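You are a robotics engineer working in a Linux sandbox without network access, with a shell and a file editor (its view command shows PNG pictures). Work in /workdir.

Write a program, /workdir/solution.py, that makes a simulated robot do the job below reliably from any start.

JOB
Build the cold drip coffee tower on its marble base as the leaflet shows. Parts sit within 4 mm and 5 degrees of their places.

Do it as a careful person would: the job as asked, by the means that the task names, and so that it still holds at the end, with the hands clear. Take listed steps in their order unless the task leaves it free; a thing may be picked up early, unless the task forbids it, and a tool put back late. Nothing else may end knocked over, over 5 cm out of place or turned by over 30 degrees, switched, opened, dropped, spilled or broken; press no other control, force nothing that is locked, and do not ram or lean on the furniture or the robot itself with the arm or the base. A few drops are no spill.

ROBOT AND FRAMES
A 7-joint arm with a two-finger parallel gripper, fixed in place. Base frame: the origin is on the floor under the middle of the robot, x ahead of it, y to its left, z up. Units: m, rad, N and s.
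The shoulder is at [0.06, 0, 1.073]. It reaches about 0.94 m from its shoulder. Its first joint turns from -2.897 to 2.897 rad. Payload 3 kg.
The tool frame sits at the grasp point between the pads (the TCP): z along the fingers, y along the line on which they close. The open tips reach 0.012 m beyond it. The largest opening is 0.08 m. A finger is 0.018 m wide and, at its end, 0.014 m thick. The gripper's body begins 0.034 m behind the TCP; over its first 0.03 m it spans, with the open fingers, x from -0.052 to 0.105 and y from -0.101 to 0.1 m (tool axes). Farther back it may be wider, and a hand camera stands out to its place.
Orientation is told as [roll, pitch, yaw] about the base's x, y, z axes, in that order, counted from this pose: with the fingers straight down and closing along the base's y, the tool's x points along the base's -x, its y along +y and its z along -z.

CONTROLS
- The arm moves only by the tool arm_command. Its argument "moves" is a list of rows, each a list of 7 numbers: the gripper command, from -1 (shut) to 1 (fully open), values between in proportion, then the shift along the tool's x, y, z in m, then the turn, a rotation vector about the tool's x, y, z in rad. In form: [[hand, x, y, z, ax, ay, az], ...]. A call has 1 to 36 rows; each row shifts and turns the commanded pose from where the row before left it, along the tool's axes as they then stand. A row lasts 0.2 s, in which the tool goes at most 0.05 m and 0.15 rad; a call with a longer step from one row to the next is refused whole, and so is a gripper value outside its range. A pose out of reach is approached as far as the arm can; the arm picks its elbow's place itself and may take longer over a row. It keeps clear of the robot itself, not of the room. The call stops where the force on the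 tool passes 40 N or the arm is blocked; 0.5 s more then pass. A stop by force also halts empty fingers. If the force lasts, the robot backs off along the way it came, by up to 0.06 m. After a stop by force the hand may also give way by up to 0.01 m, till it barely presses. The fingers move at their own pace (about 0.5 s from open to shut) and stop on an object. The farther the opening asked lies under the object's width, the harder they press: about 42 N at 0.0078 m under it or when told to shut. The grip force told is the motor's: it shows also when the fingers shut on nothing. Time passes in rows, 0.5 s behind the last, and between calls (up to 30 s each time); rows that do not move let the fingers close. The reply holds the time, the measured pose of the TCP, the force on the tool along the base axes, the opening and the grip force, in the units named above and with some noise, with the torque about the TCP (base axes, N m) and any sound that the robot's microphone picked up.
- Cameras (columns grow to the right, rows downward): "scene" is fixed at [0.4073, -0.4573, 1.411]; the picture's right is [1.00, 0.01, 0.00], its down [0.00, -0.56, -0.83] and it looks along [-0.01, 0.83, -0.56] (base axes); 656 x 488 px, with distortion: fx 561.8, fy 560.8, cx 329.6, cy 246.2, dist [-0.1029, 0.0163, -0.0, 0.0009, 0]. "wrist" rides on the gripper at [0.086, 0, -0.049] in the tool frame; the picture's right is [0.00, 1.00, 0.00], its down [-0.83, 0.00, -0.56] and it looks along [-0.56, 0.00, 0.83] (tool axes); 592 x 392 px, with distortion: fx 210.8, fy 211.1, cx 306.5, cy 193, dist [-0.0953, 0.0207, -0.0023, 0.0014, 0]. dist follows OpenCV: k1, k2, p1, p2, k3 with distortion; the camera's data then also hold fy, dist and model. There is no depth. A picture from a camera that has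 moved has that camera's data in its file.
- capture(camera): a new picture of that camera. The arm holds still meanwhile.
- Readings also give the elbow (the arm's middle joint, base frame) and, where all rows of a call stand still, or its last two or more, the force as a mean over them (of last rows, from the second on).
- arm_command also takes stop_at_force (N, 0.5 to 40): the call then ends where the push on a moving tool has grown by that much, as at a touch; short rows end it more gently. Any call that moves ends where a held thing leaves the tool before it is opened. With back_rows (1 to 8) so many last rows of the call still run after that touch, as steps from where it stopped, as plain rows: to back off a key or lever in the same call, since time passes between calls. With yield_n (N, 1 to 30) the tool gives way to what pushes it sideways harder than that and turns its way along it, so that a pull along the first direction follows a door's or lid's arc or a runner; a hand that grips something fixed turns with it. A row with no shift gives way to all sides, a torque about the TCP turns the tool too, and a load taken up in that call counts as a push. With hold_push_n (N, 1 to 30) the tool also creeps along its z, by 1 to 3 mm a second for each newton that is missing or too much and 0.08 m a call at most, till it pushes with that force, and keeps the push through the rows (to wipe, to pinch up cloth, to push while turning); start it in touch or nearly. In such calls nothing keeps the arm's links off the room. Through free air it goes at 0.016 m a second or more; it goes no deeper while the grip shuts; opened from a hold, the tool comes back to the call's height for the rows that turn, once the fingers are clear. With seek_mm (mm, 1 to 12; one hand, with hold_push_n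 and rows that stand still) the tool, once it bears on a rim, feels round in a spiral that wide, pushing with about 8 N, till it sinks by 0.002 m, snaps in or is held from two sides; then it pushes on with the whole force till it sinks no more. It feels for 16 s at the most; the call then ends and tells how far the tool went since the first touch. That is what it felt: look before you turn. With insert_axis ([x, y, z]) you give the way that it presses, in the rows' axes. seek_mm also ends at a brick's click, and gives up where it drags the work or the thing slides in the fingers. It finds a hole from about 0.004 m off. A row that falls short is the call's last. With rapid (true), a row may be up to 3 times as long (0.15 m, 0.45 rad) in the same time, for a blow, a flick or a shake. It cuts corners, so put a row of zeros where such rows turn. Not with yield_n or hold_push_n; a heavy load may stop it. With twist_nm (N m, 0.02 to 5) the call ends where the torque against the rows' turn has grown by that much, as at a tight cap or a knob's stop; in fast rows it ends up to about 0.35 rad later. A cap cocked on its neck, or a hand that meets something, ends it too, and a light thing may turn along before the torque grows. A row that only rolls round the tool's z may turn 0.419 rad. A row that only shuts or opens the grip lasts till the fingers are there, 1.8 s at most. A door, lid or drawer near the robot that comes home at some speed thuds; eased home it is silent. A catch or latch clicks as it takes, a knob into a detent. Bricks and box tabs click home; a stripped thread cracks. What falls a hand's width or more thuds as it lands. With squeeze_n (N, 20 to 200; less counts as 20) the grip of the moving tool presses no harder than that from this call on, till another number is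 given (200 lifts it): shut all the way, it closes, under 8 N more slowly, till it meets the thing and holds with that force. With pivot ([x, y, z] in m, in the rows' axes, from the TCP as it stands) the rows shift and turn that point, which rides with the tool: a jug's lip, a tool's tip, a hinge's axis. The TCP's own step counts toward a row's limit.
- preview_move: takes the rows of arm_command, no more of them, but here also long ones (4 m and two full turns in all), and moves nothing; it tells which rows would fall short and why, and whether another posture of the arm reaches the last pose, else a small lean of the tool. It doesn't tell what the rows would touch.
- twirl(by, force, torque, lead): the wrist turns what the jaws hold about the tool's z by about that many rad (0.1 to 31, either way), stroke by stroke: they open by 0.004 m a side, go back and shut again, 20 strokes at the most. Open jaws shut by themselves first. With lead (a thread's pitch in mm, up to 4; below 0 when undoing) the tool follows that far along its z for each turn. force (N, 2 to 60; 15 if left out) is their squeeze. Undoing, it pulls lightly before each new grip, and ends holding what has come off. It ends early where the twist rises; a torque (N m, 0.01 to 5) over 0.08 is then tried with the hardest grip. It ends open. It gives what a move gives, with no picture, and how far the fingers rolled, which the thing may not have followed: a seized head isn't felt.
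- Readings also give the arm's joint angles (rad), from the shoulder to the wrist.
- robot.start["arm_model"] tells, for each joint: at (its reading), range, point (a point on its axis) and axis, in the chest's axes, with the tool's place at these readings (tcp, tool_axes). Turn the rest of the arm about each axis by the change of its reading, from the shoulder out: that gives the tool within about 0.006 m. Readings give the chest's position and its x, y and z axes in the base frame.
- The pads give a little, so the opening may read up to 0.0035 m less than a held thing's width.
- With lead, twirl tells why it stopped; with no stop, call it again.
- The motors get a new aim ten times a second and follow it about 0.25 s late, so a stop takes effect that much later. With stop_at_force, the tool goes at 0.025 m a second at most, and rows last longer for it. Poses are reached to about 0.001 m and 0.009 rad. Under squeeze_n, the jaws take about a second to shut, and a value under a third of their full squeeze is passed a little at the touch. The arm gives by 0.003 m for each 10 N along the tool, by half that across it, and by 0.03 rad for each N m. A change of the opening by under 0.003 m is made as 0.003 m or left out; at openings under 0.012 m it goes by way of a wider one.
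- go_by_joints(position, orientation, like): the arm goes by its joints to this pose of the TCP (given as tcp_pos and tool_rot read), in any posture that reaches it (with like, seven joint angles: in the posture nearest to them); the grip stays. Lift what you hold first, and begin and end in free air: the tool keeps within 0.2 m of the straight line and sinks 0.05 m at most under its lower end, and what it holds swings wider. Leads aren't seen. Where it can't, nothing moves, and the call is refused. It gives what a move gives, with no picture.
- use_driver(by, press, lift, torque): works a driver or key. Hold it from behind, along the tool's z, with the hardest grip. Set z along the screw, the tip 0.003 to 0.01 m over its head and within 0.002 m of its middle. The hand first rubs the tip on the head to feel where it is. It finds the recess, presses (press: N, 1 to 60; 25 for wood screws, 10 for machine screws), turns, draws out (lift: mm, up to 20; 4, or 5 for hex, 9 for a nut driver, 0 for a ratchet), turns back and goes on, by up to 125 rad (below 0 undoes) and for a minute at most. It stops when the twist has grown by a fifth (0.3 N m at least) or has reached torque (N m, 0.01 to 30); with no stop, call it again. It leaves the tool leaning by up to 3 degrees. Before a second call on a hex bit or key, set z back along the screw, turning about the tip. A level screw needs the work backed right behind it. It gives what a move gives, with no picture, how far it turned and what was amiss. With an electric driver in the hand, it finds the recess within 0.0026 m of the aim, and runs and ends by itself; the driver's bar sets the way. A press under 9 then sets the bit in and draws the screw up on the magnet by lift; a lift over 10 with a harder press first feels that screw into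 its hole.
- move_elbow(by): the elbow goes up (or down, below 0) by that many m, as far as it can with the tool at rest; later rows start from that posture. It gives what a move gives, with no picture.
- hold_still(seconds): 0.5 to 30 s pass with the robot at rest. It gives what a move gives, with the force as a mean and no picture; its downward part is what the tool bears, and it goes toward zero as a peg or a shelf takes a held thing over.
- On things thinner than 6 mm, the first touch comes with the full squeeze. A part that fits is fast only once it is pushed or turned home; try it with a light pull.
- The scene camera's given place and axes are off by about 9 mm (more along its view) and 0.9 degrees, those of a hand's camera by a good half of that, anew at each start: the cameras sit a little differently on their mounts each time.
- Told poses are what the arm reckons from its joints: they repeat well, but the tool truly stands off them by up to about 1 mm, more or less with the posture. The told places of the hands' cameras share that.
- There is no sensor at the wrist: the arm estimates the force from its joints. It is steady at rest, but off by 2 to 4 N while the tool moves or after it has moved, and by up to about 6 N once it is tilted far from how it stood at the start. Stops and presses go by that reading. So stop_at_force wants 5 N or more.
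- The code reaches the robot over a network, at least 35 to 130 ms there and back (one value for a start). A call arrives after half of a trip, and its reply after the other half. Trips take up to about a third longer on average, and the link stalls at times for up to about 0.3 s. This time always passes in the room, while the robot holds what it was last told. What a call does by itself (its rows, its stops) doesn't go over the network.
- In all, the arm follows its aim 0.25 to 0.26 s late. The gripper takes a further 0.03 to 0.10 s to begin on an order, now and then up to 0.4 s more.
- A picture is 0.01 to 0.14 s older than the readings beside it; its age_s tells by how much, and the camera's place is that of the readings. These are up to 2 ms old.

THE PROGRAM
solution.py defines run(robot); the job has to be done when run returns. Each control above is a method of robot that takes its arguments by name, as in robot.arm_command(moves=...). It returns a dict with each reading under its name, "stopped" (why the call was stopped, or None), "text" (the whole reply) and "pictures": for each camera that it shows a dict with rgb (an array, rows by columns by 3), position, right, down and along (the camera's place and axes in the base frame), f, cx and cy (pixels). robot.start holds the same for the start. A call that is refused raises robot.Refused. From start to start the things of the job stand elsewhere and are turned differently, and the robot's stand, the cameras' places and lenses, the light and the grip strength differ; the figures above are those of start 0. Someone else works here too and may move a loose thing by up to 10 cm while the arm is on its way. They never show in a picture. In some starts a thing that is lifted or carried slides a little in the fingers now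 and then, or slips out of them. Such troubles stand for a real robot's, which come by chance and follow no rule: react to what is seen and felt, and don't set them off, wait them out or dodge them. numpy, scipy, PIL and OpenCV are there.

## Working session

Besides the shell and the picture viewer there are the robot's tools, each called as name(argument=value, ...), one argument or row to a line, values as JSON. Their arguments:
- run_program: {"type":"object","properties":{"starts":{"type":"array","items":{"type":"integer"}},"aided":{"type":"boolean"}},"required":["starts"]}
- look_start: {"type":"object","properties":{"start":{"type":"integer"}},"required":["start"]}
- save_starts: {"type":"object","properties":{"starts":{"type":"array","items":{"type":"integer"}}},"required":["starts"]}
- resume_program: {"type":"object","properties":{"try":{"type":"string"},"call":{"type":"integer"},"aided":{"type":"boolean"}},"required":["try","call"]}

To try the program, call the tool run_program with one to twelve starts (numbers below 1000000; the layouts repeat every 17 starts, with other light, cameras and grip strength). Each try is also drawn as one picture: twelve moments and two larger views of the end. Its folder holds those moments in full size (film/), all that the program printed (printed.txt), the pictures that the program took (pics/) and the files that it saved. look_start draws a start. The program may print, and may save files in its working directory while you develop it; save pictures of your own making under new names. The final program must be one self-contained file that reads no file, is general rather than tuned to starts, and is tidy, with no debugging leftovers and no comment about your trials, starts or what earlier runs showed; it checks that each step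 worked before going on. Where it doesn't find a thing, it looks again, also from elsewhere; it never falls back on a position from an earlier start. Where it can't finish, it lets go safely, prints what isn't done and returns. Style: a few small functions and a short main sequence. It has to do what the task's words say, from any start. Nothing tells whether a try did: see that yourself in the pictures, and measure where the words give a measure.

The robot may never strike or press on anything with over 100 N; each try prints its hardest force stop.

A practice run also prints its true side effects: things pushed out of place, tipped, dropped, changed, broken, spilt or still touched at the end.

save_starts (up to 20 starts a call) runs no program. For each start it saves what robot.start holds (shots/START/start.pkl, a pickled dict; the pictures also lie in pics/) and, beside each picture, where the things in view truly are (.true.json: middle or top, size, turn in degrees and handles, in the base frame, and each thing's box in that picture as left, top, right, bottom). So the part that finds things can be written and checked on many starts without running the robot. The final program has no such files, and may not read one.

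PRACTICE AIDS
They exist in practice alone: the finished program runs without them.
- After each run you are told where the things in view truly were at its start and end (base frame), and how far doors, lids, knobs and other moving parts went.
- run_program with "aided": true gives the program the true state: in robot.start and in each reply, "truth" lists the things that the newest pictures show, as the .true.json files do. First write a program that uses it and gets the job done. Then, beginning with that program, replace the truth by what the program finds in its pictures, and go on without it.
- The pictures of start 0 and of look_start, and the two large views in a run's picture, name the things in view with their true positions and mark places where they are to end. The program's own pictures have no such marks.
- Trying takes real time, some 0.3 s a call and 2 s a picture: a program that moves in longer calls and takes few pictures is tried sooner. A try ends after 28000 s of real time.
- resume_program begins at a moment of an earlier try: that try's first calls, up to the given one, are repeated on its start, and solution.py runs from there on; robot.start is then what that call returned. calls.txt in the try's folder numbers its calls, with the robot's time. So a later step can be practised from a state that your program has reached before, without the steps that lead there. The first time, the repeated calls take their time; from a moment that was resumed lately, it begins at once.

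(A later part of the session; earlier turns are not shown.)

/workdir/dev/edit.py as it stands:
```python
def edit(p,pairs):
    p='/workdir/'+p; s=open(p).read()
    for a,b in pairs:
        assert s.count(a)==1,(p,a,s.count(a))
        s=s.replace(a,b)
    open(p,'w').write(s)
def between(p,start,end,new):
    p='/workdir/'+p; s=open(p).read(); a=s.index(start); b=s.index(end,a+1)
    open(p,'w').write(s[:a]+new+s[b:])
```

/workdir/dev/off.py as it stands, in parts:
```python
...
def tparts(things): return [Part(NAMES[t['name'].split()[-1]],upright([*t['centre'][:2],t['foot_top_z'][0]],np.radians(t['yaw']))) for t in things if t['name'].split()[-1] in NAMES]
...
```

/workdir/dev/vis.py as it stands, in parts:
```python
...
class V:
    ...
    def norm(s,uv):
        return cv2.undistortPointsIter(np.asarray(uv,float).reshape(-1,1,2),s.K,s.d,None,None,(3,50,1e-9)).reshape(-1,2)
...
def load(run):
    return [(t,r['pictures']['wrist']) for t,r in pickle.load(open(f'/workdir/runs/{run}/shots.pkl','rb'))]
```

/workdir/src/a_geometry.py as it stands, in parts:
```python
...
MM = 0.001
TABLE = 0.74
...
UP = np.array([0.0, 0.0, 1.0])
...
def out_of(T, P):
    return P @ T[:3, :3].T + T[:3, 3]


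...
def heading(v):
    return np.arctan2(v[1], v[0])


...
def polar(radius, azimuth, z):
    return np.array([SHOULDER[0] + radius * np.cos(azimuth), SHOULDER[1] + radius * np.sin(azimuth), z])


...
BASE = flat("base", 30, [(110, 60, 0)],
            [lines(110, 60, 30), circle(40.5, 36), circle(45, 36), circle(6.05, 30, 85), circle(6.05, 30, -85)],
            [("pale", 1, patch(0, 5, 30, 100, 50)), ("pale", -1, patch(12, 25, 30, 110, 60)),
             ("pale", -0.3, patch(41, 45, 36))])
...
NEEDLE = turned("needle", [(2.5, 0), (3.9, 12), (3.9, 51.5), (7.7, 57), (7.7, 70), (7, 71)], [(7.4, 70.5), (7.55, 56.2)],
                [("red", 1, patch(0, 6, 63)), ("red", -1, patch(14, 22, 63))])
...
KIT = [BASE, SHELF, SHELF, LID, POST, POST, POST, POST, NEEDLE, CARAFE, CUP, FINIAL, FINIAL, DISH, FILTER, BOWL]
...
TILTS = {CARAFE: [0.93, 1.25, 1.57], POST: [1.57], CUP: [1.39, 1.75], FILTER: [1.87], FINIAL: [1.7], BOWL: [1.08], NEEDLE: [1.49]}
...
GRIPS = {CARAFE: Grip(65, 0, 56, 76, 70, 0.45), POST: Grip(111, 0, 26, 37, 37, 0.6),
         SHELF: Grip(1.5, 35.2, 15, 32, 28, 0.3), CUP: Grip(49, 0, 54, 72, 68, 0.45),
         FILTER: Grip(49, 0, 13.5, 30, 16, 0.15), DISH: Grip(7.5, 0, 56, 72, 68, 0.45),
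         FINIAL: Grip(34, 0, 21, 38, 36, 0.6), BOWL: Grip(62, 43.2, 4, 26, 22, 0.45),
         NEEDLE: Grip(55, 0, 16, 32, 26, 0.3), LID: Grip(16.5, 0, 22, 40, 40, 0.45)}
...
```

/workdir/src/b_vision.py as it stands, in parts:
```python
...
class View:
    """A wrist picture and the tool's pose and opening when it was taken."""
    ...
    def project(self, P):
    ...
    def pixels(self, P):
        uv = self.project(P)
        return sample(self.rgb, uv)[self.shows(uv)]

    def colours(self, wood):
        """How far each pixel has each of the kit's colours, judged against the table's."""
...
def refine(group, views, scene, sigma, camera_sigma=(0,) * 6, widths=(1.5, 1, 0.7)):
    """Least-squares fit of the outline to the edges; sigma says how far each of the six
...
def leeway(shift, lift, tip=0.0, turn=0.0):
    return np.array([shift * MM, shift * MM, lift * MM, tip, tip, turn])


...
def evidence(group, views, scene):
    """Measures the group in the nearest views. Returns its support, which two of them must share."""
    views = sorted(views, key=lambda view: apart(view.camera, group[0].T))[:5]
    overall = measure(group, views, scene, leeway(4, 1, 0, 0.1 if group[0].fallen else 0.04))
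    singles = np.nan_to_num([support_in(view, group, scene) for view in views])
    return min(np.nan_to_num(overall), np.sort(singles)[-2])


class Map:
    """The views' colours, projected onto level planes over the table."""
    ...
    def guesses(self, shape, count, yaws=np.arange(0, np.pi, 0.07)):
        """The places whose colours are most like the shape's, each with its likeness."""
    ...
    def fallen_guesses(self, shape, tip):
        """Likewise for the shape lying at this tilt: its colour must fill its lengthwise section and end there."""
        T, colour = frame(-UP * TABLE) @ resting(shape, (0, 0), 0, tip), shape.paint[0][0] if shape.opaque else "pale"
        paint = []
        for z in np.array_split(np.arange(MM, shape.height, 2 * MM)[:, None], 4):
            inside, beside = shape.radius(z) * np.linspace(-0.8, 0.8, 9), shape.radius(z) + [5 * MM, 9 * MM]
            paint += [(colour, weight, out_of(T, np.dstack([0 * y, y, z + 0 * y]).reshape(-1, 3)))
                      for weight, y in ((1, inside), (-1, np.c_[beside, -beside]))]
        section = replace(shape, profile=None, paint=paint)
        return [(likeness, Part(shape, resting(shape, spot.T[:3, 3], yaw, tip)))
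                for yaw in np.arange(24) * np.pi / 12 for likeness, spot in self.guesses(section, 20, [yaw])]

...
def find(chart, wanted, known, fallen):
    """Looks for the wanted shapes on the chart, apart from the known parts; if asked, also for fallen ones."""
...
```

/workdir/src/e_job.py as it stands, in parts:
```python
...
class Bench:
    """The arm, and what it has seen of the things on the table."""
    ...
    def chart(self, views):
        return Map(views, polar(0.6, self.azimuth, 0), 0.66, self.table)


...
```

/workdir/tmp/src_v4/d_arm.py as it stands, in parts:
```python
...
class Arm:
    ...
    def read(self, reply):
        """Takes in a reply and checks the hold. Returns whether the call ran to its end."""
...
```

```bash
cd /workdir; cat src/e_job.py
```

```text
# ---------------------------------------------------------------- taking stock

class Bench:
    """The arm, and what it has seen of the things on the table."""

    def __init__(self, robot):
        self.arm = Arm(robot)
        self.tower, self.loose, self.fixed = [], [], []
        self.spots, self.tried = [], []                 # bare places on the table; grips used so far
        self.origins = defaultdict(list)                # for each shape, the poses from which one was taken
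        scene = robot.start["pictures"]["scene"]
        watched = scene["position"] + scene["along"] * (TABLE + 0.02 - scene["position"][2]) / scene["along"][2]
        self.azimuth = heading(watched - SHOULDER)      # of the middle of the work top
        self.table = np.array([[polar(r, self.azimuth + a, TABLE) for a in np.arange(-0.6, 0.6, 0.02)]
                               for r in np.arange(0.42, 0.7, 0.01)])

    @property
    def scene(self):
        return self.tower + self.loose + self.fixed

    @property
    def parts(self):
        return self.tower + self.loose + ([self.arm.load] if self.arm.load else [])

    @property
    def missing(self):
        return list((Counter(KIT) - Counter(part.shape for part in self.parts)).elements())

    @property
    def steps_left(self):
        return STEPS[max(len(self.tower) - 1, 0):]

    def view_from(self, pose):
        """Goes up, across and down to the pose, and takes a picture there."""
        arm, level = self.arm, max(self.arm.pose[2, 3], pose[2, 3])
        if apart(arm.pose, pose) > 0.03 or angle_between(arm.pose, pose) > 0.1:
            level = crossing(arm.pose, pose, round(arm.opening, 3), self.scene, self.arm.load)
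            arm.go(shaft(arm.pose, level))
            arm.swing(shaft(pose, level)[-1])
        arm.go(shaft(pose, level)[::-1], stop_at_force=2 * TOUCH)
        return arm.look()

    def tour(self, poses):
        """Pictures from these poses, taken with the fingers shut."""
        self.arm.hand = -1.0
        poses = [vantage(pose, self.scene) for pose in poses]
        return [self.view_from(pose) for pose in poses if reachable(pose)]

    def survey(self, turn=0.0):
        """Pictures of the whole work top."""
        side = 1 if wrap(coordinates(self.arm.pose)[1] - self.azimuth) < 0 else -1
        stops = [(0.49, a, -0.3) for a in (-0.75, -0.25, 0.25, 0.75)]
        stops += [(0.66, a, -0.15) for a in (0.7, 0.35, 0, -0.35, -0.7)]
        return self.tour([from_coordinates(r, self.azimuth + side * a - turn / 8, 1.06, turn, lean)
                          for r, a, lean in stops])

    def look_around(self, place):
        """Pictures of one place from several sides."""
        yaws = heading(place - SHOULDER) + np.array([-1.1, 0, 1.1, 2.2])
        return self.tour([tool_pose([*place[:2], 0.96], yaw, -0.1) for yaw in yaws])

    def chart(self, views):
        return Map(views, polar(0.6, self.azimuth, 0), 0.66, self.table)


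def calibrate(bench, views):
    """Finds the base, and from more views of it how the camera sits on the hand."""
    stops = [(0, 1.0, 0, 0), (0, 0.92, 1.3, 0), (0.04, 0.93, 0, -0.35),
             (0, 0.92, 0, 0), (0, 0.92, -1.3, 0), (-0.05, 0.93, 0, 0.25)]
    for _, base in bench.chart(views).guesses(BASE, 1):
        radius, azimuth = coordinates(base.T)[:2]
        more = bench.tour([from_coordinates(radius + out, azimuth, z, turn, lean) for out, z, turn, lean in stops])
        support = refine([base], views + more, [], leeway(10, 5, 0, 0.1), [0.005] * 3 + [0.012] * 3,
                         (8, 8, 5, 3, 2, 1, 0.7, 0.7))
        D.log("calibrated", support, D.err(base), bench.arm.mount[:3, 3] * 1000)  #D
        if support > 0.35:
            bench.tower = [base]


def update(bench, chart, fallen=False):
    """Follows the base, should it have been shifted, and adds the missing parts that the chart shows."""
    for _, base in chart.guesses(BASE, 1):
        if apart(base.T, bench.tower[0].T) > 3 * MM:
            old, moved = bench.tower[0].T, [replace(part) for part in bench.tower]
            nudge(moved, [*(base.T - old)[:2, 3], 0, 0, 0, wrap(2 * heading((inv(old) @ base.T)[:, 0])) / 2])
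            if evidence(moved, chart.views, bench.loose) > 0.3:
                bench.tower = moved
                D.log("tower followed", D.err(moved[0]))  #D
    found = find(chart, bench.missing, bench.parts, fallen)
    bench.loose += found
    D.log("found", [(p.shape.name + " FALLEN" * int(p.fallen), D.err(p)) for p in found], "missing", [s.name for s in bench.missing])  #D


def search(bench, fallen=False):
    """Looks all over for what is missing, from two sides."""
    for turn in (0.8, -0.8):
        if bench.missing:
            update(bench, bench.chart(bench.survey(turn)), fallen)


def take_stock(bench):
    for turn in (0, 0.8, -0.8):
        views = bench.survey(turn)
        calibrate(bench, views)
        if bench.tower:
            break
    else:
        raise Trouble("the base was not found")
    chart = bench.chart(views)
    update(bench, chart)
    search(bench)
    posts = [part for part in bench.loose if part.shape is POST]
    if len(posts) < 2:
        raise Trouble("the posts were not found")
    rack = rack_under(posts)
    bench.fixed = [rack] + find_cards(chart, rack, bench.parts)
    bench.spots = bare_spots(chart, bench.loose)


# ---------------------------------------------------------------- handling a part

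SIDESTEPS = [MM * r * np.array([np.cos(a), np.sin(a), 0]) for r, count in ((0, 2), (1, 4), (2, 6))
             for a in np.arange(count) * 2 * np.pi / count + r]
SNUG = np.array([0.7 * MM, MM, 0.5 * MM, 0.012, 0.005, 0.01])       # the play of a part in the fingers
FILTER_DROP = 11 * MM       # the fingers have no room to take the filter any deeper into the cup


def line(start, end, step):
    """Poses from start (left out) straight to end, which is turned the same way."""
    return list(np.linspace(start, end, int(np.ceil(norm(end - start) / step)) + 1)[1:])


def pick(bench, part, grip):
    arm, rule, views = bench.arm, GRIPS[part.shape], []
    hold, wait = inv(part.T) @ grip, inv(part.T) @ standoff(part, grip)
    arm.hand = rule.opening / 40 - 1
    bench.tried.append(grip)
    bench.origins[part.shape].append(part.T)
    for height in (0.068, 0.006):
        views.append(bench.view_from(raised(part.T @ wait, height)))
        measure([part], views, bench.parts, leeway(2, 0.7, turn=0.02))
        support = support_in(views[-1], [part], bench.parts)
        D.log(" seen", support, D.err(part))  #D
        if not support > 0.22:
            bench.loose.remove(part)
            raise Trouble(f"the {part.shape.name} is not where it was")
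    bench.loose.remove(part)
    if arm.settle(raised(part.T @ wait, 0), np.zeros(3)):
        arm.lower(line(part.T @ wait, part.T @ hold, 6 * MM))
    if norm((arm.pose - part.T @ hold)[:3, 3]) > 3 * MM:
        arm.move([part.T @ wait], stop_at_force=2 * TOUCH)
        raise Trouble(f"something is in the way to the {part.shape.name}")
    arm.grip(0)
    D.log(" width", arm.opening, arm.force)  #D
    if not max(rule.width - 5, 1) < arm.opening / MM < rule.width + 4:
        arm.grip(rule.opening * MM)
        arm.move([part.T @ wait], stop_at_force=2 * TOUCH)
        raise Trouble(f"the fingers did not get the {part.shape.name}")
    arm.load = Part(part.shape, inv(arm.pose) @ part.T, held=True)
    arm.rise(0.035)
    D.drop(bench, globals())  #D


def measure_load(load, view):
    """The held part mostly sits as it was gripped, but it may have slid down, swivelled or tipped."""
    before = load.T  #D
    refit(load, [frame(-slide * view.tool[2, :3]) @ load.T for slide in np.arange(0, 22, 1.5) * MM], [view], [], SNUG)
    support, tipped = refit(load, swivels(load), [view], [], SNUG), replace(load)
    if (other := measure([tipped], [view], [], 4 * SNUG * [1, 0.3, 1, 0.5, 4, 0.5])) > support + 0.1:
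        load.T = tipped.T
    D.log(" held", support, D.err(load, view.tool), D.change(before, load.T), "SLID" if norm((before - load.T)[:3, 3]) > 3 * MM or angle_between(before, load.T) > 0.035 else "", f"tipped {other:.2f}" if load.T is tipped.T else "")  #D


def facing(bench, goal):
    """The turn of the held part on the goal that leaves the hand the most room."""
    pose, room = plan_placing(bench.arm.load, goal, bench.scene)
    D.log(" placing", room * 1000, pose is not None and coordinates(pose)[3:])  #D
    if pose is None:
        raise Trouble(f"there is no room to set the {bench.arm.load.shape.name} down")
    return inv(goal) @ pose @ bench.arm.load.T


def hover(bench, goal, height):
    view = bench.view_from(raised(goal @ inv(bench.arm.load.T), height))
    measure_load(bench.arm.load, view)
    return view


def sink(bench, goal, depth, hole=None):
    """Lowers the held part onto the goal, which lies depth under the first rim; under that rim
    it makes for a second hole, if given. Returns whether the part got home, else draws it back."""
    arm, load = bench.arm, bench.arm.load
    pose, top = goal @ inv(load.T), depth + 3 * MM
    drop = FILTER_DROP if load.shape is FILTER and depth else 0
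    shift = np.zeros(3) if hole is None else (hole - goal[:3, 3]) * [1, 1, 0]
    if arm.settle(frame(UP * top) @ pose, load.T[:3, 3]):
        arm.lower([frame(shift * (T[2, 3] - pose[2, 3] < depth - 6 * MM)) @ T
                   for T in line(frame(UP * top) @ pose, frame(UP * (drop or -6 * MM)) @ pose, 2.5 * MM)])
    above = (arm.pose @ load.T)[2, 3] - goal[2, 3]
    D.log(" down", above * 1000, D.err(load, arm.pose), arm.force)  #D
    home = -4 * MM < above < max(3.5 * MM, depth / 3)
    if not home:
        arm.rise(depth + 0.009 - above)
    return home


def let_go(bench):
    """Opens the fingers and draws them clear of the part."""
    arm = bench.arm
    part, arm.load = Part(arm.load.shape, arm.pose @ arm.load.T), None
    arm.rise(arm.pose[2, 3] - arm.aim[2, 3])
    arm.grip(GRIPS[part.shape].release * MM)
    if part.shape is FILTER and arm.pose[2, 3] > TABLE + 0.1:
        arm.grip(0)
    arm.move([standoff(part, arm.aim)], stop_at_force=2 * TOUCH)


def put_down(bench, goal):
    """Leaves the held part on the table, or in the rack, and returns it."""
    goal, shape = goal @ facing(bench, goal), bench.arm.load.shape
    depth = 26 * MM if bench.fixed[0].gap(goal[:3, 3]) < 0 else 0
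    for height in (0.04, 0.015):
        hover(bench, goal, depth + height)
    if not any(sink(bench, frame(sidestep) @ goal, depth) for sidestep in SIDESTEPS[:6]):
        raise Trouble(f"the {shape.name} cannot be put down")
    let_go(bench)
    if shape is FILTER and tilt(goal) < 1:      # let go at a slant, it tips onto its foot
        goal = upright([*goal[:2, 3], TABLE])
    bench.loose.append(Part(shape, goal))
    return bench.loose[-1]


def put_back(bench):
    """Leaves what is still held where it came from, or else on a bare spot."""
    load = bench.arm.load
    for goal in bench.origins[load.shape][-1:] + roomiest(bench.spots, bench.scene, load.shape) if load else []:
        with suppress(Trouble):
            if bench.arm.load:
                put_down(bench, goal)


# ---------------------------------------------------------------- the job

def measure_tower(bench, views, parts=()):
    """Fits the tower as a whole, then these of its parts, which have a little play."""
    measure(bench.tower, views, bench.parts, leeway(1, 0.7, 0, 0.006))
    support = support_in(views[-1], bench.tower, bench.parts)
    D.log(" tower", support, D.err(bench.tower[0]))  #D
    if not support > 0.2:
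        raise Trouble("the tower is not where it was")
    for part in parts:
        before = part.T  #D
        refine([part], views, bench.parts, leeway(0.4, 0, 0, 0.005))
        D.log(" under", part.shape.name, D.err(part), D.change(before, part.T))  #D


def set_in(bench, step):
    """Seats the held part in the tower, feeling around if it catches on a rim."""
    tower, depth = bench.tower, step.depth * MM
    spin = facing(bench, seat(step, tower))
    views = [hover(bench, seat(step, tower) @ spin, depth + 0.045)]
    measure_tower(bench, views)
    for sidestep in SIDESTEPS:
        views = [views[0], hover(bench, seat(step, tower) @ spin, depth + 0.009)]
        measure_tower(bench, views, [tower[i] for i in step.on + step.below])
        hole = tower[step.below[0]].T[:3, 3] + sidestep if step.below else None
        if sink(bench, frame(sidestep) @ seat(step, tower) @ spin, depth, hole):
            return let_go(bench)
    raise Trouble(f"the {step.shape.name} does not go in")


def inspect(bench, step):
    """Looks at the part that was just set in, from several sides if need be."""
    view, part = bench.view_from(raised(bench.arm.pose, 0.02)), Part(step.shape, seat(step, bench.tower))
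    measure(bench.tower, [view], bench.parts + [part], leeway(1, 0.7, 0, 0.006))
    goal = part.T = seat(step, bench.tower)
    support = refit(part, swivels(part), [view], bench.parts, leeway(0.6, 0, 0, 0.01))
    D.log(" placed", support, D.err(part), D.change(goal, part.T))  #D
    bench.loose.append(part)
    if not (support > 0.2 or evidence([part], [view] + bench.look_around(goal[:3, 3]), bench.tower) > 0.2):
        bench.loose.remove(part)
        raise Trouble(f"the {step.shape.name} is not seen in its place")
    if apart(part.T, goal) > 3 * MM or step.shape is SHELF and angle_between(part.T, goal) > 0.025:
        raise Trouble(f"the {step.shape.name} sits askew")
    bench.tower.append(bench.loose.pop())


def move(bench, part, goals):
    """Takes a loose part to one of these goals off the tower, if it can. Returns the part as it then rests."""
    grip, room, goal = plan_move(part, goals, bench.scene, bench.tried)
    D.log("STEP", 0, part.shape.name, "MOVE", room * 1000, grip is not None and coordinates(grip)[3:5])  #D
    if grip is None:
        return part
    pick(bench, part, grip)
    return put_down(bench, goal)


def tend(bench, part):
    """A fallen part is gripped at a slant to be set upright; if there will be no room for that, it is laid
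    elsewhere. The needle and the filter, which go inside vessels, are stood up to be gripped anew."""
    shape, tower = part.shape, list(bench.tower)
    while (step := STEPS[len(tower) - 1]).shape is not shape:
        tower.append(Part(step.shape, seat(step, tower)))
    later = tower + [p for p in bench.loose if p is not part] + bench.fixed
    spots = [T[:3, 3] for T in roomiest(bench.spots, later, shape)]
    goals = {NEEDLE: bench.origins[NEEDLE][:1], FILTER: [resting(shape, spot, 0, 0.45) for spot in spots]
             }.get(shape, [seat(step, tower)])

    def room_at(bed, enough):
        room = plan_grip(part, bed, bench.scene)[1]
        return room if room <= enough else min(room, plan_move(Part(shape, bed), goals, later)[1])

    if (room := plan_move(part, goals, later)[1]) < 4 * MM:
        beds = [(0, resting(shape, spot, yaw, tilt(part.T))) for spot in spots for yaw in np.arange(8) * np.pi / 4]
        bed, more = best_pose(beds, room_at)
        D.log(" bed", room * 1000, more * 1000)  #D
        if more > room + 2 * MM:
            part = move(bench, part, [bed])
    if shape in (NEEDLE, FILTER):
        move(bench, part, goals)


def build(bench, step):
    for part in [p for p in bench.loose if p.fallen]:
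        tend(bench, part)
    grip, room, part = choose(step.shape, seat(step, bench.tower), bench.loose, bench.tower + bench.fixed, bench.tried)
    D.log("STEP", len(bench.tower), step.shape.name, room * 1000, grip is not None and coordinates(grip)[3:5])  #D
    if grip is None:
        raise Trouble(f"no {step.shape.name} was found within reach")
    pick(bench, part, grip)
    set_in(bench, step)
    inspect(bench, step)


def make_room(bench):
    """Moves aside the parts that the growing tower would put out of the hand's reach."""
    rooms = rehearse(bench.steps_left, bench.tower, bench.loose, bench.fixed)
    D.log("rooms", [(p.shape.name[:3], round(r * 1000)) for p, r in rooms.items()])  #D
    for part in [p for p in rooms if rooms[p] < 3 * MM and p.shape not in (POST, NEEDLE) and not p.fallen]:
        others, best, goals = [p for p in bench.loose if p is not part], max(rooms[part], 0), []
        for spot in roomiest(bench.spots, bench.tower + others + bench.fixed, part.shape):
            then = rehearse(bench.steps_left, bench.tower, others + [Part(part.shape, spot)], bench.fixed)
            room = min([plan_grip(part, spot, bench.scene, bench.tried)[1]]
                       + [then[p] for p in then if then[p] < rooms.get(p, np.inf) - MM])
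            D.log(" spot", spot[:2, 3], room * 1000)  #D
            if room > best + MM * len(goals):
                best, goals = room, [spot]
        if goals:
            move(bench, part, goals)


def recover(bench):
    """Puts back what is still held and looks around again."""
    here = bench.arm.pose[:3, 3]
    put_back(bench)
    if bench.arm.load:
        raise Trouble(f"the {bench.arm.load.shape.name} cannot be put down")
    update(bench, bench.chart(bench.look_around(here)), fallen=True)
    search(bench, fallen=True)


def assemble(bench):
    """Works through the steps; after a setback it looks around and takes the step again."""
    setbacks = Counter()
    while bench.steps_left:
        try:
            if setbacks:
                recover(bench)
            make_room(bench)
            for step in bench.steps_left:
                build(bench, step)
        except (Trouble, bench.arm.robot.Refused):
            D.log("TROUBLE", sys.exc_info()[1])  #D
            setbacks[len(bench.tower)] += 1
            if setbacks[len(bench.tower)] > 4:
                raise


def run(robot):
    robot = D.wrap(robot)  #D
    bench = Bench(robot)
    try:
        take_stock(bench)
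        assemble(bench)
    except (Trouble, robot.Refused) as trouble:
        print(f"Not done, because {trouble}: {', '.join(step.shape.name for step in bench.steps_left)}")
        put_back(bench)
    finally:  #D
        D.save()  #D
    with suppress(Trouble, robot.Refused):
        bench.tour([from_coordinates(0.33, bench.azimuth, 1.1, 0, 0)])      # the hand clear of the tower
    D.save()  #D
```

```bash
cd /workdir; ls dev; cat dev/build.py; cat dev/f8.py; cat dev/f1.py; cat dev/brief.sh dev/show.sh
```

```text
__pycache__
b1.py
b2.py
b3.py
ba.py
brief.sh
build.py
c1.py
c2.py
c3.py
c4.py
c5.py
c6.py
cal2.npy
collect.py
collect2.py
core.py
data.py
dbg.py
dropall.txt
drops.json
edit.py
f0.py
f1.py
f2.py
f3.py
f4.py
f5.py
f6.py
f7.py
f8.py
g1.py
g2.py
g3.py
g4.py
g5.py
g6.py
g7.py
h1.py
h2.py
h3.py
h4.py
h5.py
h6.py
h7.py
h8.py
hand1.py
k1.py
lib.py
m1.pkl
m1.py
m2.py
mer.py
mounts.pkl
o1.py
o2.py
o3.py
off.py
p1.py
p2.py
p3.py
q1.py
q2.py
r1.py
r2.py
r3.py
r4.py
r5.py
s1.py
show.sh
t1.py
t2.py
t3.py
vis.py
walls.pkl
x1.py
x2.py
import glob,sys,re
src=''.join(open(f).read() for f in sorted(glob.glob('/workdir/src/[a-z]_*.py')))
if sys.argv[1:]==['final']:
    src=''.join(l for l in src.splitlines(True) if not l.rstrip().endswith('#D'))
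else:
    src=src.replace('\nMM = 0.001',"\nimport sys; sys.path.insert(0,'/workdir/dev')\nfrom dbg import D\nMM = 0.001",1)
open('/workdir/solution.py','w').write(src)
compile(src,'solution.py','exec'); print(len(src.splitlines()),'lines')
from off import *
for name,a,nm in [x.split(':') for x in sys.argv[1:]]:
    job,V,C=load_run(name); a=int(a); shape={s.name:s for s in KIT}[nm]
    vs=[v for i,v in V.items() if i<=a][-4:]
    things={(t['name'],tuple(np.round(t['centre'],2))):t for v in vs for t in v.truth}.values()
    t=min([t for t in things if t['name'].split()[-1]==nm.replace('filter','disc')],key=lambda t:norm(np.array(t['centre'][:2])-vs[0].tool[:2,3]))
    known=[k for k in tparts([u for u in things if u is not t and u['tilt']<10]) if k.shape in KIT]
    chart=job.chart(vs); print(name,t['centre'],t['tilt'],[round(apart(v.tool,frame(t['centre']))*1000) for v in vs],[round(v.tool[2,3],2) for v in vs])
    G=chart.guesses(shape,6)+sorted([g for tip in TILTS.get(shape,[]) for g in chart.fallen_guesses(shape,tip) if all(k.gap(g[1].middle)>shape.blocks[0,2]/2 for k in known)],key=lambda g:-g[0])[:150]
    R=[]
    for i,(l,p) in enumerate(G):
        d=norm((p.middle-t['centre'])[:2])
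        if d<.03: s=evidence([p],vs,known); R.append('#%d l%.2f d%d t%d y%d -> s%.2f d%.1f y%d'%(i,l,d*1000,np.degrees(tilt(p.T)),0,s,norm(p.middle-t['centre'])*1000,np.degrees(heading(p.T[:,2]))))
    print('  ',*sorted(R,key=lambda r:r.split('-> ')[1],reverse=True)[:4],sep='\n   ')
    if t['tilt']>30:
        R=[]
        for yaw in np.arange(24)*np.pi/12:
            p=Part(shape,resting(shape,t['centre'],yaw,np.radians(t['tilt']))); s=evidence([p],vs,known); R.append((round(float(s),2),round(np.degrees(yaw)),round(float(norm(p.middle-t['centre']))*1000,1),round(np.degrees(heading(p.T[:,2])))))
        print('   best possible',sorted(R)[::-1][:3])
from off import *
BY={s.name:s for s in KIT}
def cases(names=None,only_fallen=True):
    for tag,nm,vs,tr,az in pickle.load(open('../tmp/drops.pkl','rb')):
        if names and nm not in names: continue
        same=[t for t in tr if t['name'].split()[-1]==nm.replace('filter','disc')]
        if not same: continue
        t=min(same,key=lambda t:norm(np.array(t['centre'][:2])-vs[0][1][:2,3])-(t['tilt']>30)*.03)
        if only_fallen and t['tilt']<30: continue
        views=[]
        for p,tool,m in vs: v=View(p,tool,0.0,m); v.raw=p['rgb']; views.append(v)
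        known=tparts([u for u in tr if u is not t and u['tilt']<10]); known=[k for k in known if k.shape in KIT]
        table=np.array([[polar(r,az+a,TABLE) for a in np.arange(-.6,.6,.02)] for r in np.arange(.42,.7,.01)])
        yield tag,BY[nm],Map(views,polar(.6,az,0),.66,table),t,known
if __name__=='__main__':
  for tag,shape,chart,t,known in cases(sys.argv[1:]):
    t0=time.time(); G=[g for tip in TILTS[shape] for g in chart.fallen_guesses(shape,tip)]
    G=[(l,p) for l,p in G if all(k.shape.gap(into(k.T,p.middle))>0 for k in known)]
    G.sort(key=lambda g:-g[0]); out=[]; t1=time.time()
    for rank,(l,p) in enumerate(G[:48]):
        d0=norm((p.middle-t['centre'])[:2])*1000; s=evidence([p],chart.views,known)
        out.append((s,l,rank,d0,norm(p.middle-t['centre'])*1000,np.degrees(tilt(p.T))-t['tilt'],np.degrees(heading(p.T[:,2]))))
    out.sort(reverse=True); f=lambda o:'s%.2f l%.2f #%d d0=%.0f d=%.1f t%.0f y%.0f'%o
    other=[o for o in out if abs(wrap(np.radians(o[6]-out[0][6])))>.4 and o[4]<30][:1]; far=[o for o in out if o[4]>30][:1]
    print(tag,shape.name,t['tilt'],len(G),'|',*map(f,out[:1]),'| alt',*map(f,other),'| far',*['%.2f l%.2f'%o[:2] for o in far],f'{t1-t0:.0f}+{time.time()-t1:.0f}s',flush=True)
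#!/bin/bash
# events only
for d in "$@"; do echo "== $d"; grep -E 'TROUBLE|DROP|FALLEN|MOVE|bed|SLID|TIPPED|stopped|HEARD|missing \([a-z]|miss [0-9][0-9]|ASIDE|followed' /workdir/runs/$d/log.txt | sed -E 's/found \(.{80,}\) missing/missing/' | cut -c1-190; done
#!/bin/bash
# show.sh run from to : log without step lines
awk -v a=$2 -v b=$3 '$1>=a && $1<=b' /workdir/runs/$1/log.txt | grep -vE '^[0-9]+ +(\.|touch|under|tower 0|rooms|spot)|as much as was' | cut -c1-170
```

```bash
cd /workdir; dev/brief.sh 031_start146 031_start148 | head -70; cat dev/off.py; cat dev/f6.py
```

```text
== 031_start146
65 STEP 0 finial MOVE 28 [-0.00 -0.00]
115 DROP carafe 0.81
123 TROUBLE the carafe has slipped out of the fingers
140 found ((carafe FALLEN <-0.7 0.0 -0.2 T90>)) missing ()
196 DROP post 0.83
202 HEARD thud
204 TROUBLE the post has slipped out of the fingers
221 tower followed <-0.3 1.0 1.3 y0.3>
221 found ((post FALLEN <-0.5 0.1 0.5 T90>)) missing ()
221  bed -1000 -1000
273  bed -1000 -1000
320  bed -1000 -1000
354  bed -1000 -1000
372 DROP cup 0.82
380 TROUBLE the cup has slipped out of the fingers
397 found ((cup FALLEN <-1.1 -0.2 0.4 T80>)) missing ()
397  bed -1000 -1000
397  bed 0.671 3.16
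397 STEP 0 cup MOVE 3.16 [0.74 0.01]
403 TROUBLE the cup is not where it was
420 found ((cup FALLEN <-0.8 -0.3 1.1 T80>)) missing ()
420  bed -1000 -1000
420  bed 1.27 3.9
420 STEP 0 cup MOVE 0.73 [0.90 -0.57]
446  held 0.288 <0.4 0.3 -20.4 T80> d[-10.5 -5.23 17.2] tilt 0.2 SLID 
496 TROUBLE the cup cannot be put down
557 miss 101 0.00388 [0.39 0.26 0.85 -0.54 0.79] [0.39 0.26 0.95 -0.54 0.78]
592  bed 2.87 10.6
592 STEP 0 post MOVE 10.6 [-1.75 -0.00]
619  held 0.363 <0.3 0.1 3.0 T90> d[1.29 0.22 -4.35] tilt 1.1 SLID tipped 0.56
633 TROUBLE the cup is not where it was
718 DROP filter 0.79
726 TROUBLE the filter has slipped out of the fingers
743 tower followed <0.1 0.3 1.3 y0.4>
743 found ((filter FALLEN <-0.1 -0.3 0.4 T107>)) missing ()
743  bed 2.91 9.65
743 STEP 0 filter MOVE 9.98 [-0.84 -0.10]
782 STEP 0 filter MOVE 9.65 [1.63 -0.80]
1179 DROP needle 0.79
1186 TROUBLE the needle has slipped out of the fingers
1203 found () missing (needle)
1240 found ((needle FALLEN <612.9 -508.3 1.3 T86>)) missing ()
1240 STEP 0 needle MOVE 9.65 [-2.31 -0.80]
1259 TROUBLE something is in the way to the needle
1275 found () missing (needle)
1312 found ((needle FALLEN <614.7 -506.1 1.3 T86>)) missing ()
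1312 STEP 0 needle MOVE 9.65 [3.93 -0.80]
1328 TROUBLE something is in the way to the needle
1344 found () missing (needle)
1381 found ((needle FALLEN <617.7 -505.0 1.5 T86>)) missing ()
1381 STEP 0 needle MOVE 9.65 [-2.34 -0.80]
1396 TROUBLE something is in the way to the needle
1412 found () missing (needle)
1449 found ((needle FALLEN <619.8 -504.3 0.6 T86>)) missing ()
1449 STEP 0 needle MOVE 9.65 [3.91 -0.80]
1466 TROUBLE something is in the way to the needle
== 031_start148
83 DROP carafe 0.81
91 TROUBLE the carafe has slipped out of the fingers
108 tower followed <-0.7 1.0 -0.5 y-0.4>
108 found ((carafe FALLEN <0.1 -0.0 -1.1 T90>)) missing ()
131  held 0.511 <-0.8 0.1 1.0> d[-2.39 -1.13 2.07] tilt 1.2 SLID 
167 DROP post 0.8
174 TROUBLE the post has slipped out of the fingers
190 found ((post FALLEN <-0.6 0.0 -1.0 T90>)) missing ()
190  bed -1000 -1000
239  bed -1000 -1000
286  bed -1000 -1000
318  bed -1000 -1000
import sys,pickle,glob,time,json
sys.path.insert(0,'/workdir/dev')
import numpy as np
from dbg import D
np.set_printoptions(precision=4,suppress=True,linewidth=200)
for f in sorted(glob.glob('/workdir/src/[a-z]_*.py')): exec(compile(open(f).read(),f,'exec'))
from data import survey_run,truth
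from core import sheet
CAMERA=np.array([.086,0,-.049])
NAMES={'base':BASE,'post':POST,'shelf':SHELF,'finial':FINIAL,'carafe':CARAFE,'cup':CUP,'disc':FILTER,'dish':DISH,'bowl':BOWL,'needle':NEEDLE,'lid':LID,'block':RACK}
RM=Rotation.from_matrix(np.array([[0,1,0],[-.827,0,-.5622],[-.5622,0,.827]]).T).as_matrix()
def mkviews(shots,opening=None):
    mount=frame(CAMERA,RM); out=[]
    for t,r in shots:
        p=r['pictures']['wrist']; R=Rotation.from_matrix(np.c_[p['right'],p['down'],p['along']]).as_matrix()
        tool=frame(np.array(p['position'])+[0,0,.0017],R)@inv(frame(CAMERA,RM))
        w=r['state']['gripper_width'] if 'state' in r else (opening or 0.08)
        v=View(p,tool,w,mount); v.raw=p['rgb']; v.tag=t; out.append(v)
    return out
def tparts(things): return [Part(NAMES[t['name'].split()[-1]],upright([*t['centre'][:2],t['foot_top_z'][0]],np.radians(t['yaw']))) for t in things if t['name'].split()[-1] in NAMES]
def true_parts(i): return tparts([t for L in truth(i%17).values() for t in L])
def overlay(part,view,scene=(),k=4,pad=15,gamma=1):
    T=part.pose(view.tool); E=part.shape.outline(into(T,view.camera[:3,3])); P=out_of(T,E[:,:3]); uv=view.project(P)
    ok=view.shows(uv)&~hidden(P,view,{part,*scene}); h,w=view.raw.shape[:2]
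    lo=np.clip(uv.min(0)-pad,0,[w-20,h-20]).astype(int); hi=np.maximum((uv.max(0)+pad).astype(int),lo+20)
    im=cv2.resize(np.ascontiguousarray(view.raw[lo[1]:hi[1],lo[0]:hi[0],::-1]),None,fx=k,fy=k,interpolation=cv2.INTER_CUBIC)
    im=(255*(im/255.)**gamma).astype(np.uint8)
    for p in ((uv-lo+.5)*k-.5)[ok]: cv2.circle(im,(int(p[0]*16),int(p[1]*16)),16,(255,0,255),-1,cv2.LINE_AA,4)
    return im
def load_run(name,nmax=999):
    import os
    d=glob.glob(f'/workdir/runs/{name}')+glob.glob(f'/workdir/runs/{name}_*'); d=d[0]; C=pickle.load(open(d+'/calls.pkl','rb'))
    class R: start=C[0][2]
    job=Bench(R); arm=job.arm; job.dir=d
    def views(n=999):
        V={}
        for i,(nm,k,r) in enumerate(C[1:],1):
            if nm=='capture' and 'wrist' in r['pictures']:
                if len(V)>=n: break
                v=View(r['pictures']['wrist'],arm.pose,arm.opening,arm.mount); v.raw=r['pictures']['wrist']['rgb']; v.truth=r.get('truth',[]); v.i=i; V[i]=v
            elif 'tcp_pos' in r: arm.read(r)
        return V
    if os.path.exists(d+'/mount.npy'): arm.mount[:]=np.load(d+'/mount.npy')
    else:
        L=list(views(15).values()); base=job.chart(L[:9]).guesses(BASE,1)[0][1]
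        refine([base],L[:15],[],leeway(10,5,0,.1),[.005]*3+[.012]*3,(8,8,5,3,2,1,.7,.7)); np.save(d+'/mount.npy',arm.mount)
    return job,views(nmax),C
def near(view,shape,p=None):
    P=[q for q in tparts(view.truth) if q.shape is shape]
    return min(P,key=lambda q:norm(q.T[:3,3]+UP*shape.height/2-(view.tool[:3,3] if p is None else p)))
def episodes(name):
    """(shape, pick views, grip tool pose, held views, placed view) from the log"""
    job,V,C=load_run(name); d=job.dir; out=[]; byname={s.name:s for s in KIT}
    for l in open(d+'/log.txt'):
        w=l.split()
        if len(w)<2 or not w[0].isdigit(): continue
        i=int(w[0])
        if w[1]=='STEP': out.append(dict(shape=byname[w[3]],seen=[],held=[],placed=[],grip=None,n=int(w[2])))
        elif w[1] in('seen','held','placed') and out and i in V and V[i] not in out[-1][w[1]]: out[-1][w[1]].append(V[i])
        elif w[1]=='width' and out: job.arm.read(C[i][2]); out[-1]['grip']=job.arm.pose; out[-1]['width']=job.arm.opening
    return job,out
def standing(e,z_fixed=True):
    p=near(e['seen'][-1],e['shape']); sc=[q for q in tparts(e['seen'][-1].truth) if apart(q.T,p.T)>.001 and q.shape in KIT]
    refine([p],e['seen'],sc,leeway(1,0 if z_fixed else 1,0,.01)); return p
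from off import *
name,a,nm=sys.argv[1],int(sys.argv[2]),sys.argv[3]
job,V,C=load_run(name); ims=[]
for i,v in [(i,v) for i,v in V.items() if a<i<=a+19][:4]:
    L=[t for t in v.truth if nm in t['name']]
    if not L: continue
    t=min(L,key=lambda t:norm(np.array(t['centre'][:2])-v.tool[:2,3])); print(i,t['centre'],t['tilt'],t['yaw'],t.get('foot_top_z'),t.get('size'))
    uv=v.project(np.array([t['centre']]))[0].astype(int); x,y=np.clip(uv-70,0,[592-140,392-140])
    ims.append(cv2.resize(np.ascontiguousarray(v.raw[y:y+140,x:x+140,::-1]),None,fx=2.2,fy=2.2,interpolation=cv2.INTER_CUBIC))
cv2.imwrite('../tmp/f6.png',np.hstack(ims))
```

```bash
cd /workdir; cat dev/dbg.py
```

```text
import numpy as np,pickle,time
NAME={'filter':'disc'}
def fmt(x):
    if isinstance(x,(float,np.floating)): return f'{x:.3g}' if abs(x)<100 else f'{x:.0f}'
    if isinstance(x,np.ndarray): return '['+' '.join(f'{v:.2f}' if abs(v)<10 else f'{v:.1f}' for v in x.ravel())+']'
    if isinstance(x,(list,tuple)): return '('+' '.join(map(fmt,x))+')'
    return str(x)
class Proxy:
    def __init__(s,r,d): s._r=r; s._d=d; s.start=r.start; s.Refused=r.Refused; d.calls.append(('start',{},r.start)); d.truth=r.start.get('truth',[])
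    def __getattr__(s,n):
        f=getattr(s._r,n)
        def g(**k):
            r=f(**k); s._d.calls.append((n,k,r))
            if n=='capture': s._d.truth=r.get('truth',[])
            if r.get('heard'): s._d.log('HEARD',r['heard'])
            return r
        return g
class Dbg:
    def __init__(s): s.calls=[]; s.truth=[]; s.lines=[]; s.notes=[]; s.echo=False; s.store=True; s.hook=None
    def wrap(s,r): s.calls=[]; s.lines=[]; return Proxy(r,s)
    def log(s,*a):
        l=f'{len(s.calls)-1} '+' '.join(map(fmt,a)); s.lines.append(l)
        if s.echo: print(l,flush=True)
    def err(s,p,tool=None):
        T=p.pose(tool); n=NAME.get(p.shape.name,p.shape.name); h=.036 if n=='base' else p.shape.height
        c=T[:3,3]+T[:3,2]*h/2
        L=[t for t in s.truth if t['name'].split()[-1]==n]
        if not L: return '-'
        t=min(L,key=lambda t:np.linalg.norm(c-t['centre']))
        e=(c-t['centre'])*1000; o='<'+' '.join(f'{v:.1f}' for v in e)
        if n in('base','shelf'): o+=f" y{(np.degrees(np.arctan2(T[1,0],T[0,0]))-t['yaw']+90)%180-90:.1f}"
        if t['tilt']: o+=f" T{t['tilt']}"
        return o+'>'
    def change(s,A,B):
        d=np.linalg.inv(A)@B
        return 'd'+fmt((B[:3,3]-A[:3,3])*1000)+f' tilt {np.degrees(np.arccos(min(1,d[2,2]))):.1f}'
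    def step(s,arm,pose,tip):
        t=np.r_[np.zeros(3) if tip is None else tip,1]
        s.log('    .',(arm.pose@t-pose@t)[:3]*1000,arm.trim[:2]*1000,arm.force,f'z={pose[2,3]:.4f}')
    def drop(s,bench,g):
        """practice only: let the held part fall once"""
        import json,os
        arm=bench.arm; name=arm.load.shape.name
        if not hasattr(s,'todo') or s.owner is not bench:
            s.owner=bench; s.todo=json.load(open('/workdir/dev/drops.json')) if os.path.exists('/workdir/dev/drops.json') else {}
            s.rng=np.random.default_rng(int(abs(arm.robot.start['tcp_pos'][0])*1e5))
        if name not in s.todo: return
        tip=s.todo.pop(name); load=arm.load; UP=g['UP']; best=None
        spots=[T[:3,3] for T in g['roomiest'](bench.spots,bench.scene,load.shape)]; spots.sort(key=lambda p:abs(g['coordinates'](g['frame'](p))[0]-.58))
        for z in np.arange(.79,.95,.01):
            for p in spots[:3]:
                for turn in s.rng.uniform(-2.2,3.5,8):
                    r,az=g['coordinates'](g['frame'](p))[:2]; U=g['from_coordinates'](r,az,z,turn,-tip); q=g['posture'](U)
                    low=g['out_of'](U@load.T,load.shape.edges[:,:3])[:,2].min()
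                    if best is None and ((g['LIMITS'][:,0]<q)&(q<g['LIMITS'][:,1])).all() and low>.745 and np.linalg.norm(g['tool_at'](q)-U)<.01 and g['clearance'](U,.07,bench.scene,load)>.005: best=U
        s.log('DROP',name,best is not None and best[2,3])
        if best is not None: bench.view_from(best)
        arm.load=None; arm.grip(g['GRIPS'][load.shape].opening*.001); arm.move([g['raised'](arm.aim,.08)],rest=8); arm.load=load; arm.grip(0)
    def save(s):
        if s.store:
            open('log.txt','w').write('\n'.join(s.lines)+'\n'); pickle.dump(s.calls,open('calls.pkl','wb'))
D=Dbg()
```

```bash
cd /workdir; dev/brief.sh 031_start148 | grep -A4 -E 'DROP needle'; cd dev; cat > n0.py <<'EOF'
# extract light cases: run, from, to -> tmp/case_<tag>.pkl
from off import *
name,tag=sys.argv[1],sys.argv[2]; spans=[tuple(map(int,s.split('-'))) for s in sys.argv[3:]]
d=f'/workdir/runs/{name}'; C=pickle.load(open(d+'/calls.pkl','rb'))
class R: start=C[0][2]
job=Bench(R); arm=job.arm; first=[]; out={s:[] for s in spans}
for i,(nm,k,r) in enumerate(C[1:],1):
    if nm=='capture':
        rec=(r['pictures']['wrist'],arm.pose,arm.opening,r.get('truth',[]),i)
        if len(first)<15: first.append(rec)
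        for s in spans:
            if s[0]<=i<=s[1]: out[s].append(rec)
    elif 'tcp_pos' in r: arm.read(r)
del C
L=[View(p,t,o,arm.mount) for p,t,o,_,_ in first]; base=job.chart(L[:9]).guesses(BASE,1)[0][1]
refine([base],L[:15],[],leeway(10,5,0,.1),[.005]*3+[.012]*3,(8,8,5,3,2,1,.7,.7))
pickle.dump((arm.mount,job.azimuth,list(out.values())),open(f'../tmp/case_{tag}.pkl','wb')); print([len(v) for v in out.values()])
EOF
OMP_NUM_THREADS=1 timeout 300 python3 n0.py 031_start146 n146 1187-1203 1204-1240 381-397 398-446
```

```text
966 DROP needle 0.79
974 TROUBLE the needle has slipped out of the fingers
992 found () missing (needle)
1029 found () missing (needle)
1066 found () missing (needle)
[4, 9, 4, 10]
```

```bash
cd /workdir/dev; OMP_NUM_THREADS=1 timeout 300 python3 n0.py 031_start148 n148 975-992 993-1029; cat > n1.py <<'EOF'
from off import *
def case(tag,k):
    mount,az,L=pickle.load(open(f'../tmp/case_{tag}.pkl','rb')); vs=[]
    for p,t,o,tr,i in L[k]:
        v=View(p,t,o,mount); v.raw=p['rgb']; v.truth=tr; v.i=i; vs.append(v)
    table=np.array([[polar(r,az+a,TABLE) for a in np.arange(-.6,.6,.02)] for r in np.arange(.42,.7,.01)])
    things=list({(t['name'],tuple(np.round(t['centre'],2))):t for v in vs for t in v.truth}.values())
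    return vs,Map(vs,polar(.6,az,0),.66,table),things
if __name__=='__main__':
  ims=[]
  for tag in('n146','n148'):
    vs,chart,things=case(tag,0); t=[t for t in things if 'needle' in t['name']][0]; print(t['centre'],t['tilt'])
    row=[]
    for v in vs[:2]:
        uv=v.project(np.array([t['centre']]))[0].astype(int); x,y=np.clip(uv-45,0,[592-90,392-90])
        col=v.colours(np.median(np.vstack([w.pixels(chart.cells[200:240,200:240]+UP*TABLE) for w in vs]),0))
        a=v.raw[y:y+90,x:x+90,::-1]; b=np.dstack([col['pale'],col['black'],col['red']])[y:y+90,x:x+90]*255
        row+=[cv2.resize(np.ascontiguousarray(i).astype(np.uint8),None,fx=3,fy=3,interpolation=cv2.INTER_CUBIC) for i in(a,b)]
    ims.append(np.hstack(row))
  cv2.imwrite('../tmp/n1.png',np.vstack(ims))
EOF
OMP_NUM_THREADS=1 timeout 300 python3 n1.py
```

```text
[4, 9]
[0.305, 0.467, 0.746] 86
[0.626, -0.295, 0.746] 86
```

View /workdir/tmp/n1.png

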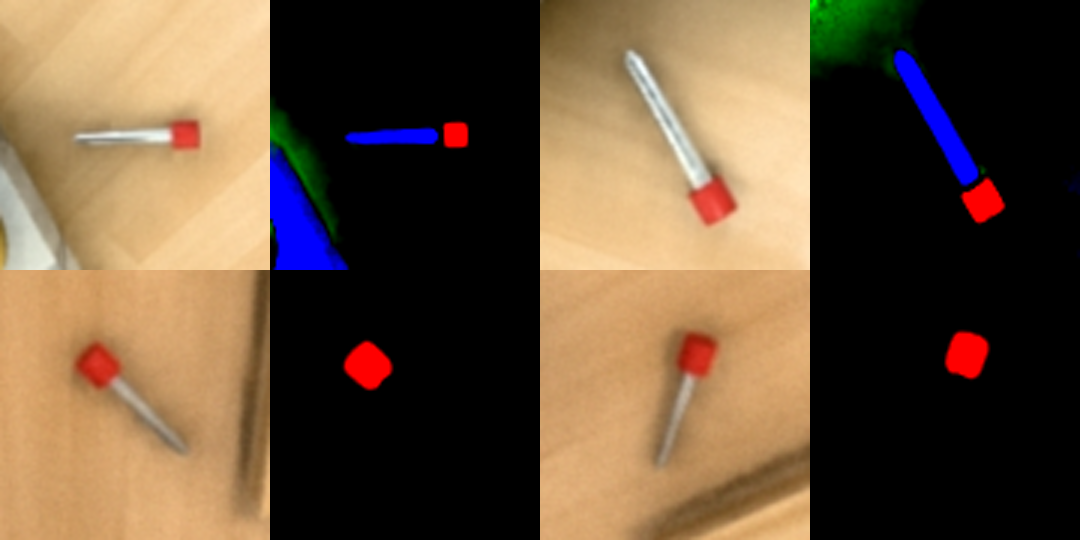

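```bash
cd /workdir/dev; cat > e1.py <<'EOF'
from edit import *
edit('../src/b_vision.py',[('''            paint += [(colour, weight, out_of(T, np.dstack([0 * y, y, z + 0 * y]).reshape(-1, 3)))
                      for weight, y in ((1, inside), (-1, np.c_[beside, -beside]))]
''','''            plain = shape is NEEDLE and z.mean() < GRIPS[NEEDLE].tips * MM      # only its knob is red
            paint += [(colour, weight, out_of(T, np.dstack([0 * y, y, z + 0 * y]).reshape(-1, 3)))
                      for weight, y in ((-0.5 if plain else 1, inside), (-1, np.c_[beside, -beside]))]
''')])
EOF
python3 e1.py; cat > n2.py <<'EOF'
from n1 import *
for tag,k,nm in [x.split(':') for x in sys.argv[1:]]:
    shape={s.name:s for s in KIT}[nm]; t0=time.time()
    vs,chart,things=case(tag,int(k)); t=[t for t in things if nm in t['name']][0]
    known=[q for q in tparts([u for u in things if u is not t and u['tilt']<10]) if q.shape in KIT]
    G=sorted([g for tip in TILTS[shape] for g in chart.fallen_guesses(shape,tip)],key=lambda g:-g[0])[:60]
    R=[]
    for i,(l,p) in enumerate(G):
        s=evidence([p],vs,known); R.append((s*l,'#%d l%.2f s%.2f d%.1f y%d'%(i,l,s,norm(p.middle-t['centre'])*1000,np.degrees(heading(p.T[:,2]))),norm(p.middle-t['centre'])))
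    R.sort(reverse=True); print(tag,k,len(G),[r[1] for r in R[:3]],'wrong:',[r[1] for r in R if r[2]>.006][:2],'far:',[r[1] for r in R if r[2]>.08][:1])
    print('  find:',[(round(norm(p.middle-t['centre'])*1000,1)) for p in find(chart,[shape],known,True)],round(time.time()-t0),flush=True)
EOF
OMP_NUM_THREADS=1 timeout 550 python3 n2.py n146:0:needle n146:1:needle n148:0:needle n148:1:needle
```

```text
n146 0 60 ['#32 l0.19 s0.52 d0.6 y94', '#29 l0.19 s0.52 d1.0 y94', '#41 l0.19 s0.52 d0.8 y94'] wrong: ['#25 l0.19 s0.26 d55.1 y-85', '#23 l0.19 s0.21 d38.1 y9'] far: []
  find: [] 9
n146 1 60 ['#0 l0.46 s0.29 d796.2 y-136', '#3 l0.43 s0.25 d808.3 y-143', '#4 l0.42 s0.23 d820.3 y46'] wrong: ['#0 l0.46 s0.29 d796.2 y-136', '#3 l0.43 s0.25 d808.3 y-143'] far: ['#0 l0.46 s0.29 d796.2 y-136']
  find: [np.float64(796.2)] 7
n148 0 60 ['#4 l0.23 s0.43 d1.1 y132', '#10 l0.22 s0.43 d0.8 y132', '#8 l0.22 s0.40 d2.3 y137'] wrong: ['#1 l0.23 s0.23 d55.7 y-44', '#6 l0.22 s0.21 d9.0 y150'] far: []
  find: [] 7
n148 1 60 ['#5 l0.21 s0.41 d0.8 y132', '#7 l0.21 s0.41 d0.8 y132', '#9 l0.21 s0.41 d0.8 y132'] wrong: ['#0 l0.21 s0.25 d55.4 y-46', '#3 l0.21 s0.21 d55.5 y-38'] far: ['#52 l0.19 s0.00 d707.0 y154']
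  find: [] 7Traceback (most recent call last):
  File "/workdir/dev/e1.py", line 2, in <module>
    edit('../src/b_vision.py',[('''            paint += [(colour, weight, out_of(T, np.dstack([0 * y, y, z + 0 * y]).reshape(-1, 3)))
    ~~~~^^^^^^^^^^^^^^^^^^^^^^^^^^^^^^^^^^^^^^^^^^^^^^^^^^^^^^^^^^^^^^^^^^^^^^^^^^^^^^^^^^^^^^^^^^^^^^^^^^^^^^^^^^^^^^^^^^^^^^^^^^^^^
                          for weight, y in ((1, inside), (-1, np.c_[beside, -beside]))]
                          ^^^^^^^^^^^^^^^^^^^^^^^^^^^^^^^^^^^^^^^^^^^^^^^^^^^^^^^^^^^^^
    ...<2 lines>...
                          for weight, y in ((-0.5 if plain else 1, inside), (-1, np.c_[beside, -beside]))]
                          ^^^^^^^^^^^^^^^^^^^^^^^^^^^^^^^^^^^^^^^^^^^^^^^^^^^^^^^^^^^^^^^^^^^^^^^^^^^^^^^^
    ''')])
    ^^^^^^
  File "/workdir/dev/edit.py", line 2, in edit
    p='/workdir/'+p; s=open(p).read()
                       ~~~~^^^
FileNotFoundError: [Errno 2] No such file or directory: '/workdir/../src/b_vision.py'
```

```bash
cd /workdir/dev; sed -i "s#'../src/#'src/#" e1.py; python3 e1.py; OMP_NUM_THREADS=1 timeout 550 python3 n2.py n146:0:needle n146:1:needle n148:0:needle n148:1:needle n146:2:cup
```

```text
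n146 0 33 ['#16 l0.69 s0.52 d0.5 y94', '#18 l0.69 s0.52 d0.5 y94', '#4 l0.71 s0.50 d1.0 y94'] wrong: ['#2 l0.71 s0.26 d55.1 y-85', '#0 l0.72 s0.24 d55.0 y-79'] far: ['#32 l0.12 s0.00 d587.7 y4']
  find: [np.float64(0.5)] 6
n146 1 60 ['#14 l0.51 s0.50 d2.3 y94', '#19 l0.51 s0.50 d2.3 y94', '#10 l0.51 s0.42 d1.2 y93'] wrong: ['#2 l0.52 s0.26 d54.5 y-81', '#11 l0.51 s0.25 d54.5 y-86'] far: ['#52 l0.23 s0.24 d710.4 y141']
  find: [np.float64(2.3)] 10
n148 0 24 ['#1 l0.81 s0.43 d0.8 y132', '#13 l0.77 s0.43 d0.7 y132', '#15 l0.76 s0.40 d2.2 y137'] wrong: ['#0 l0.81 s0.23 d55.6 y-49', '#14 l0.77 s0.22 d7.7 y148'] far: []
  find: [np.float64(0.8)] 5
n148 1 38 ['#6 l0.74 s0.41 d0.8 y132', '#7 l0.74 s0.41 d0.8 y132', '#5 l0.74 s0.41 d0.7 y132'] wrong: ['#0 l0.78 s0.25 d55.4 y-45', '#8 l0.73 s0.20 d55.4 y-35'] far: ['#24 l0.19 s0.16 d645.1 y-14']
  find: [np.float64(0.8)] 6
n146 2 60 ['#1 l0.76 s0.27 d1.2 y115', '#0 l0.76 s0.27 d1.8 y-64', '#5 l0.73 s0.28 d1.4 y115'] wrong: ['#7 l0.71 s0.14 d6.6 y111', '#2 l0.75 s0.12 d6.7 y113'] far: ['#37 l0.45 s0.15 d134.5 y-156']
  find: [np.float64(1.2)] 25
```

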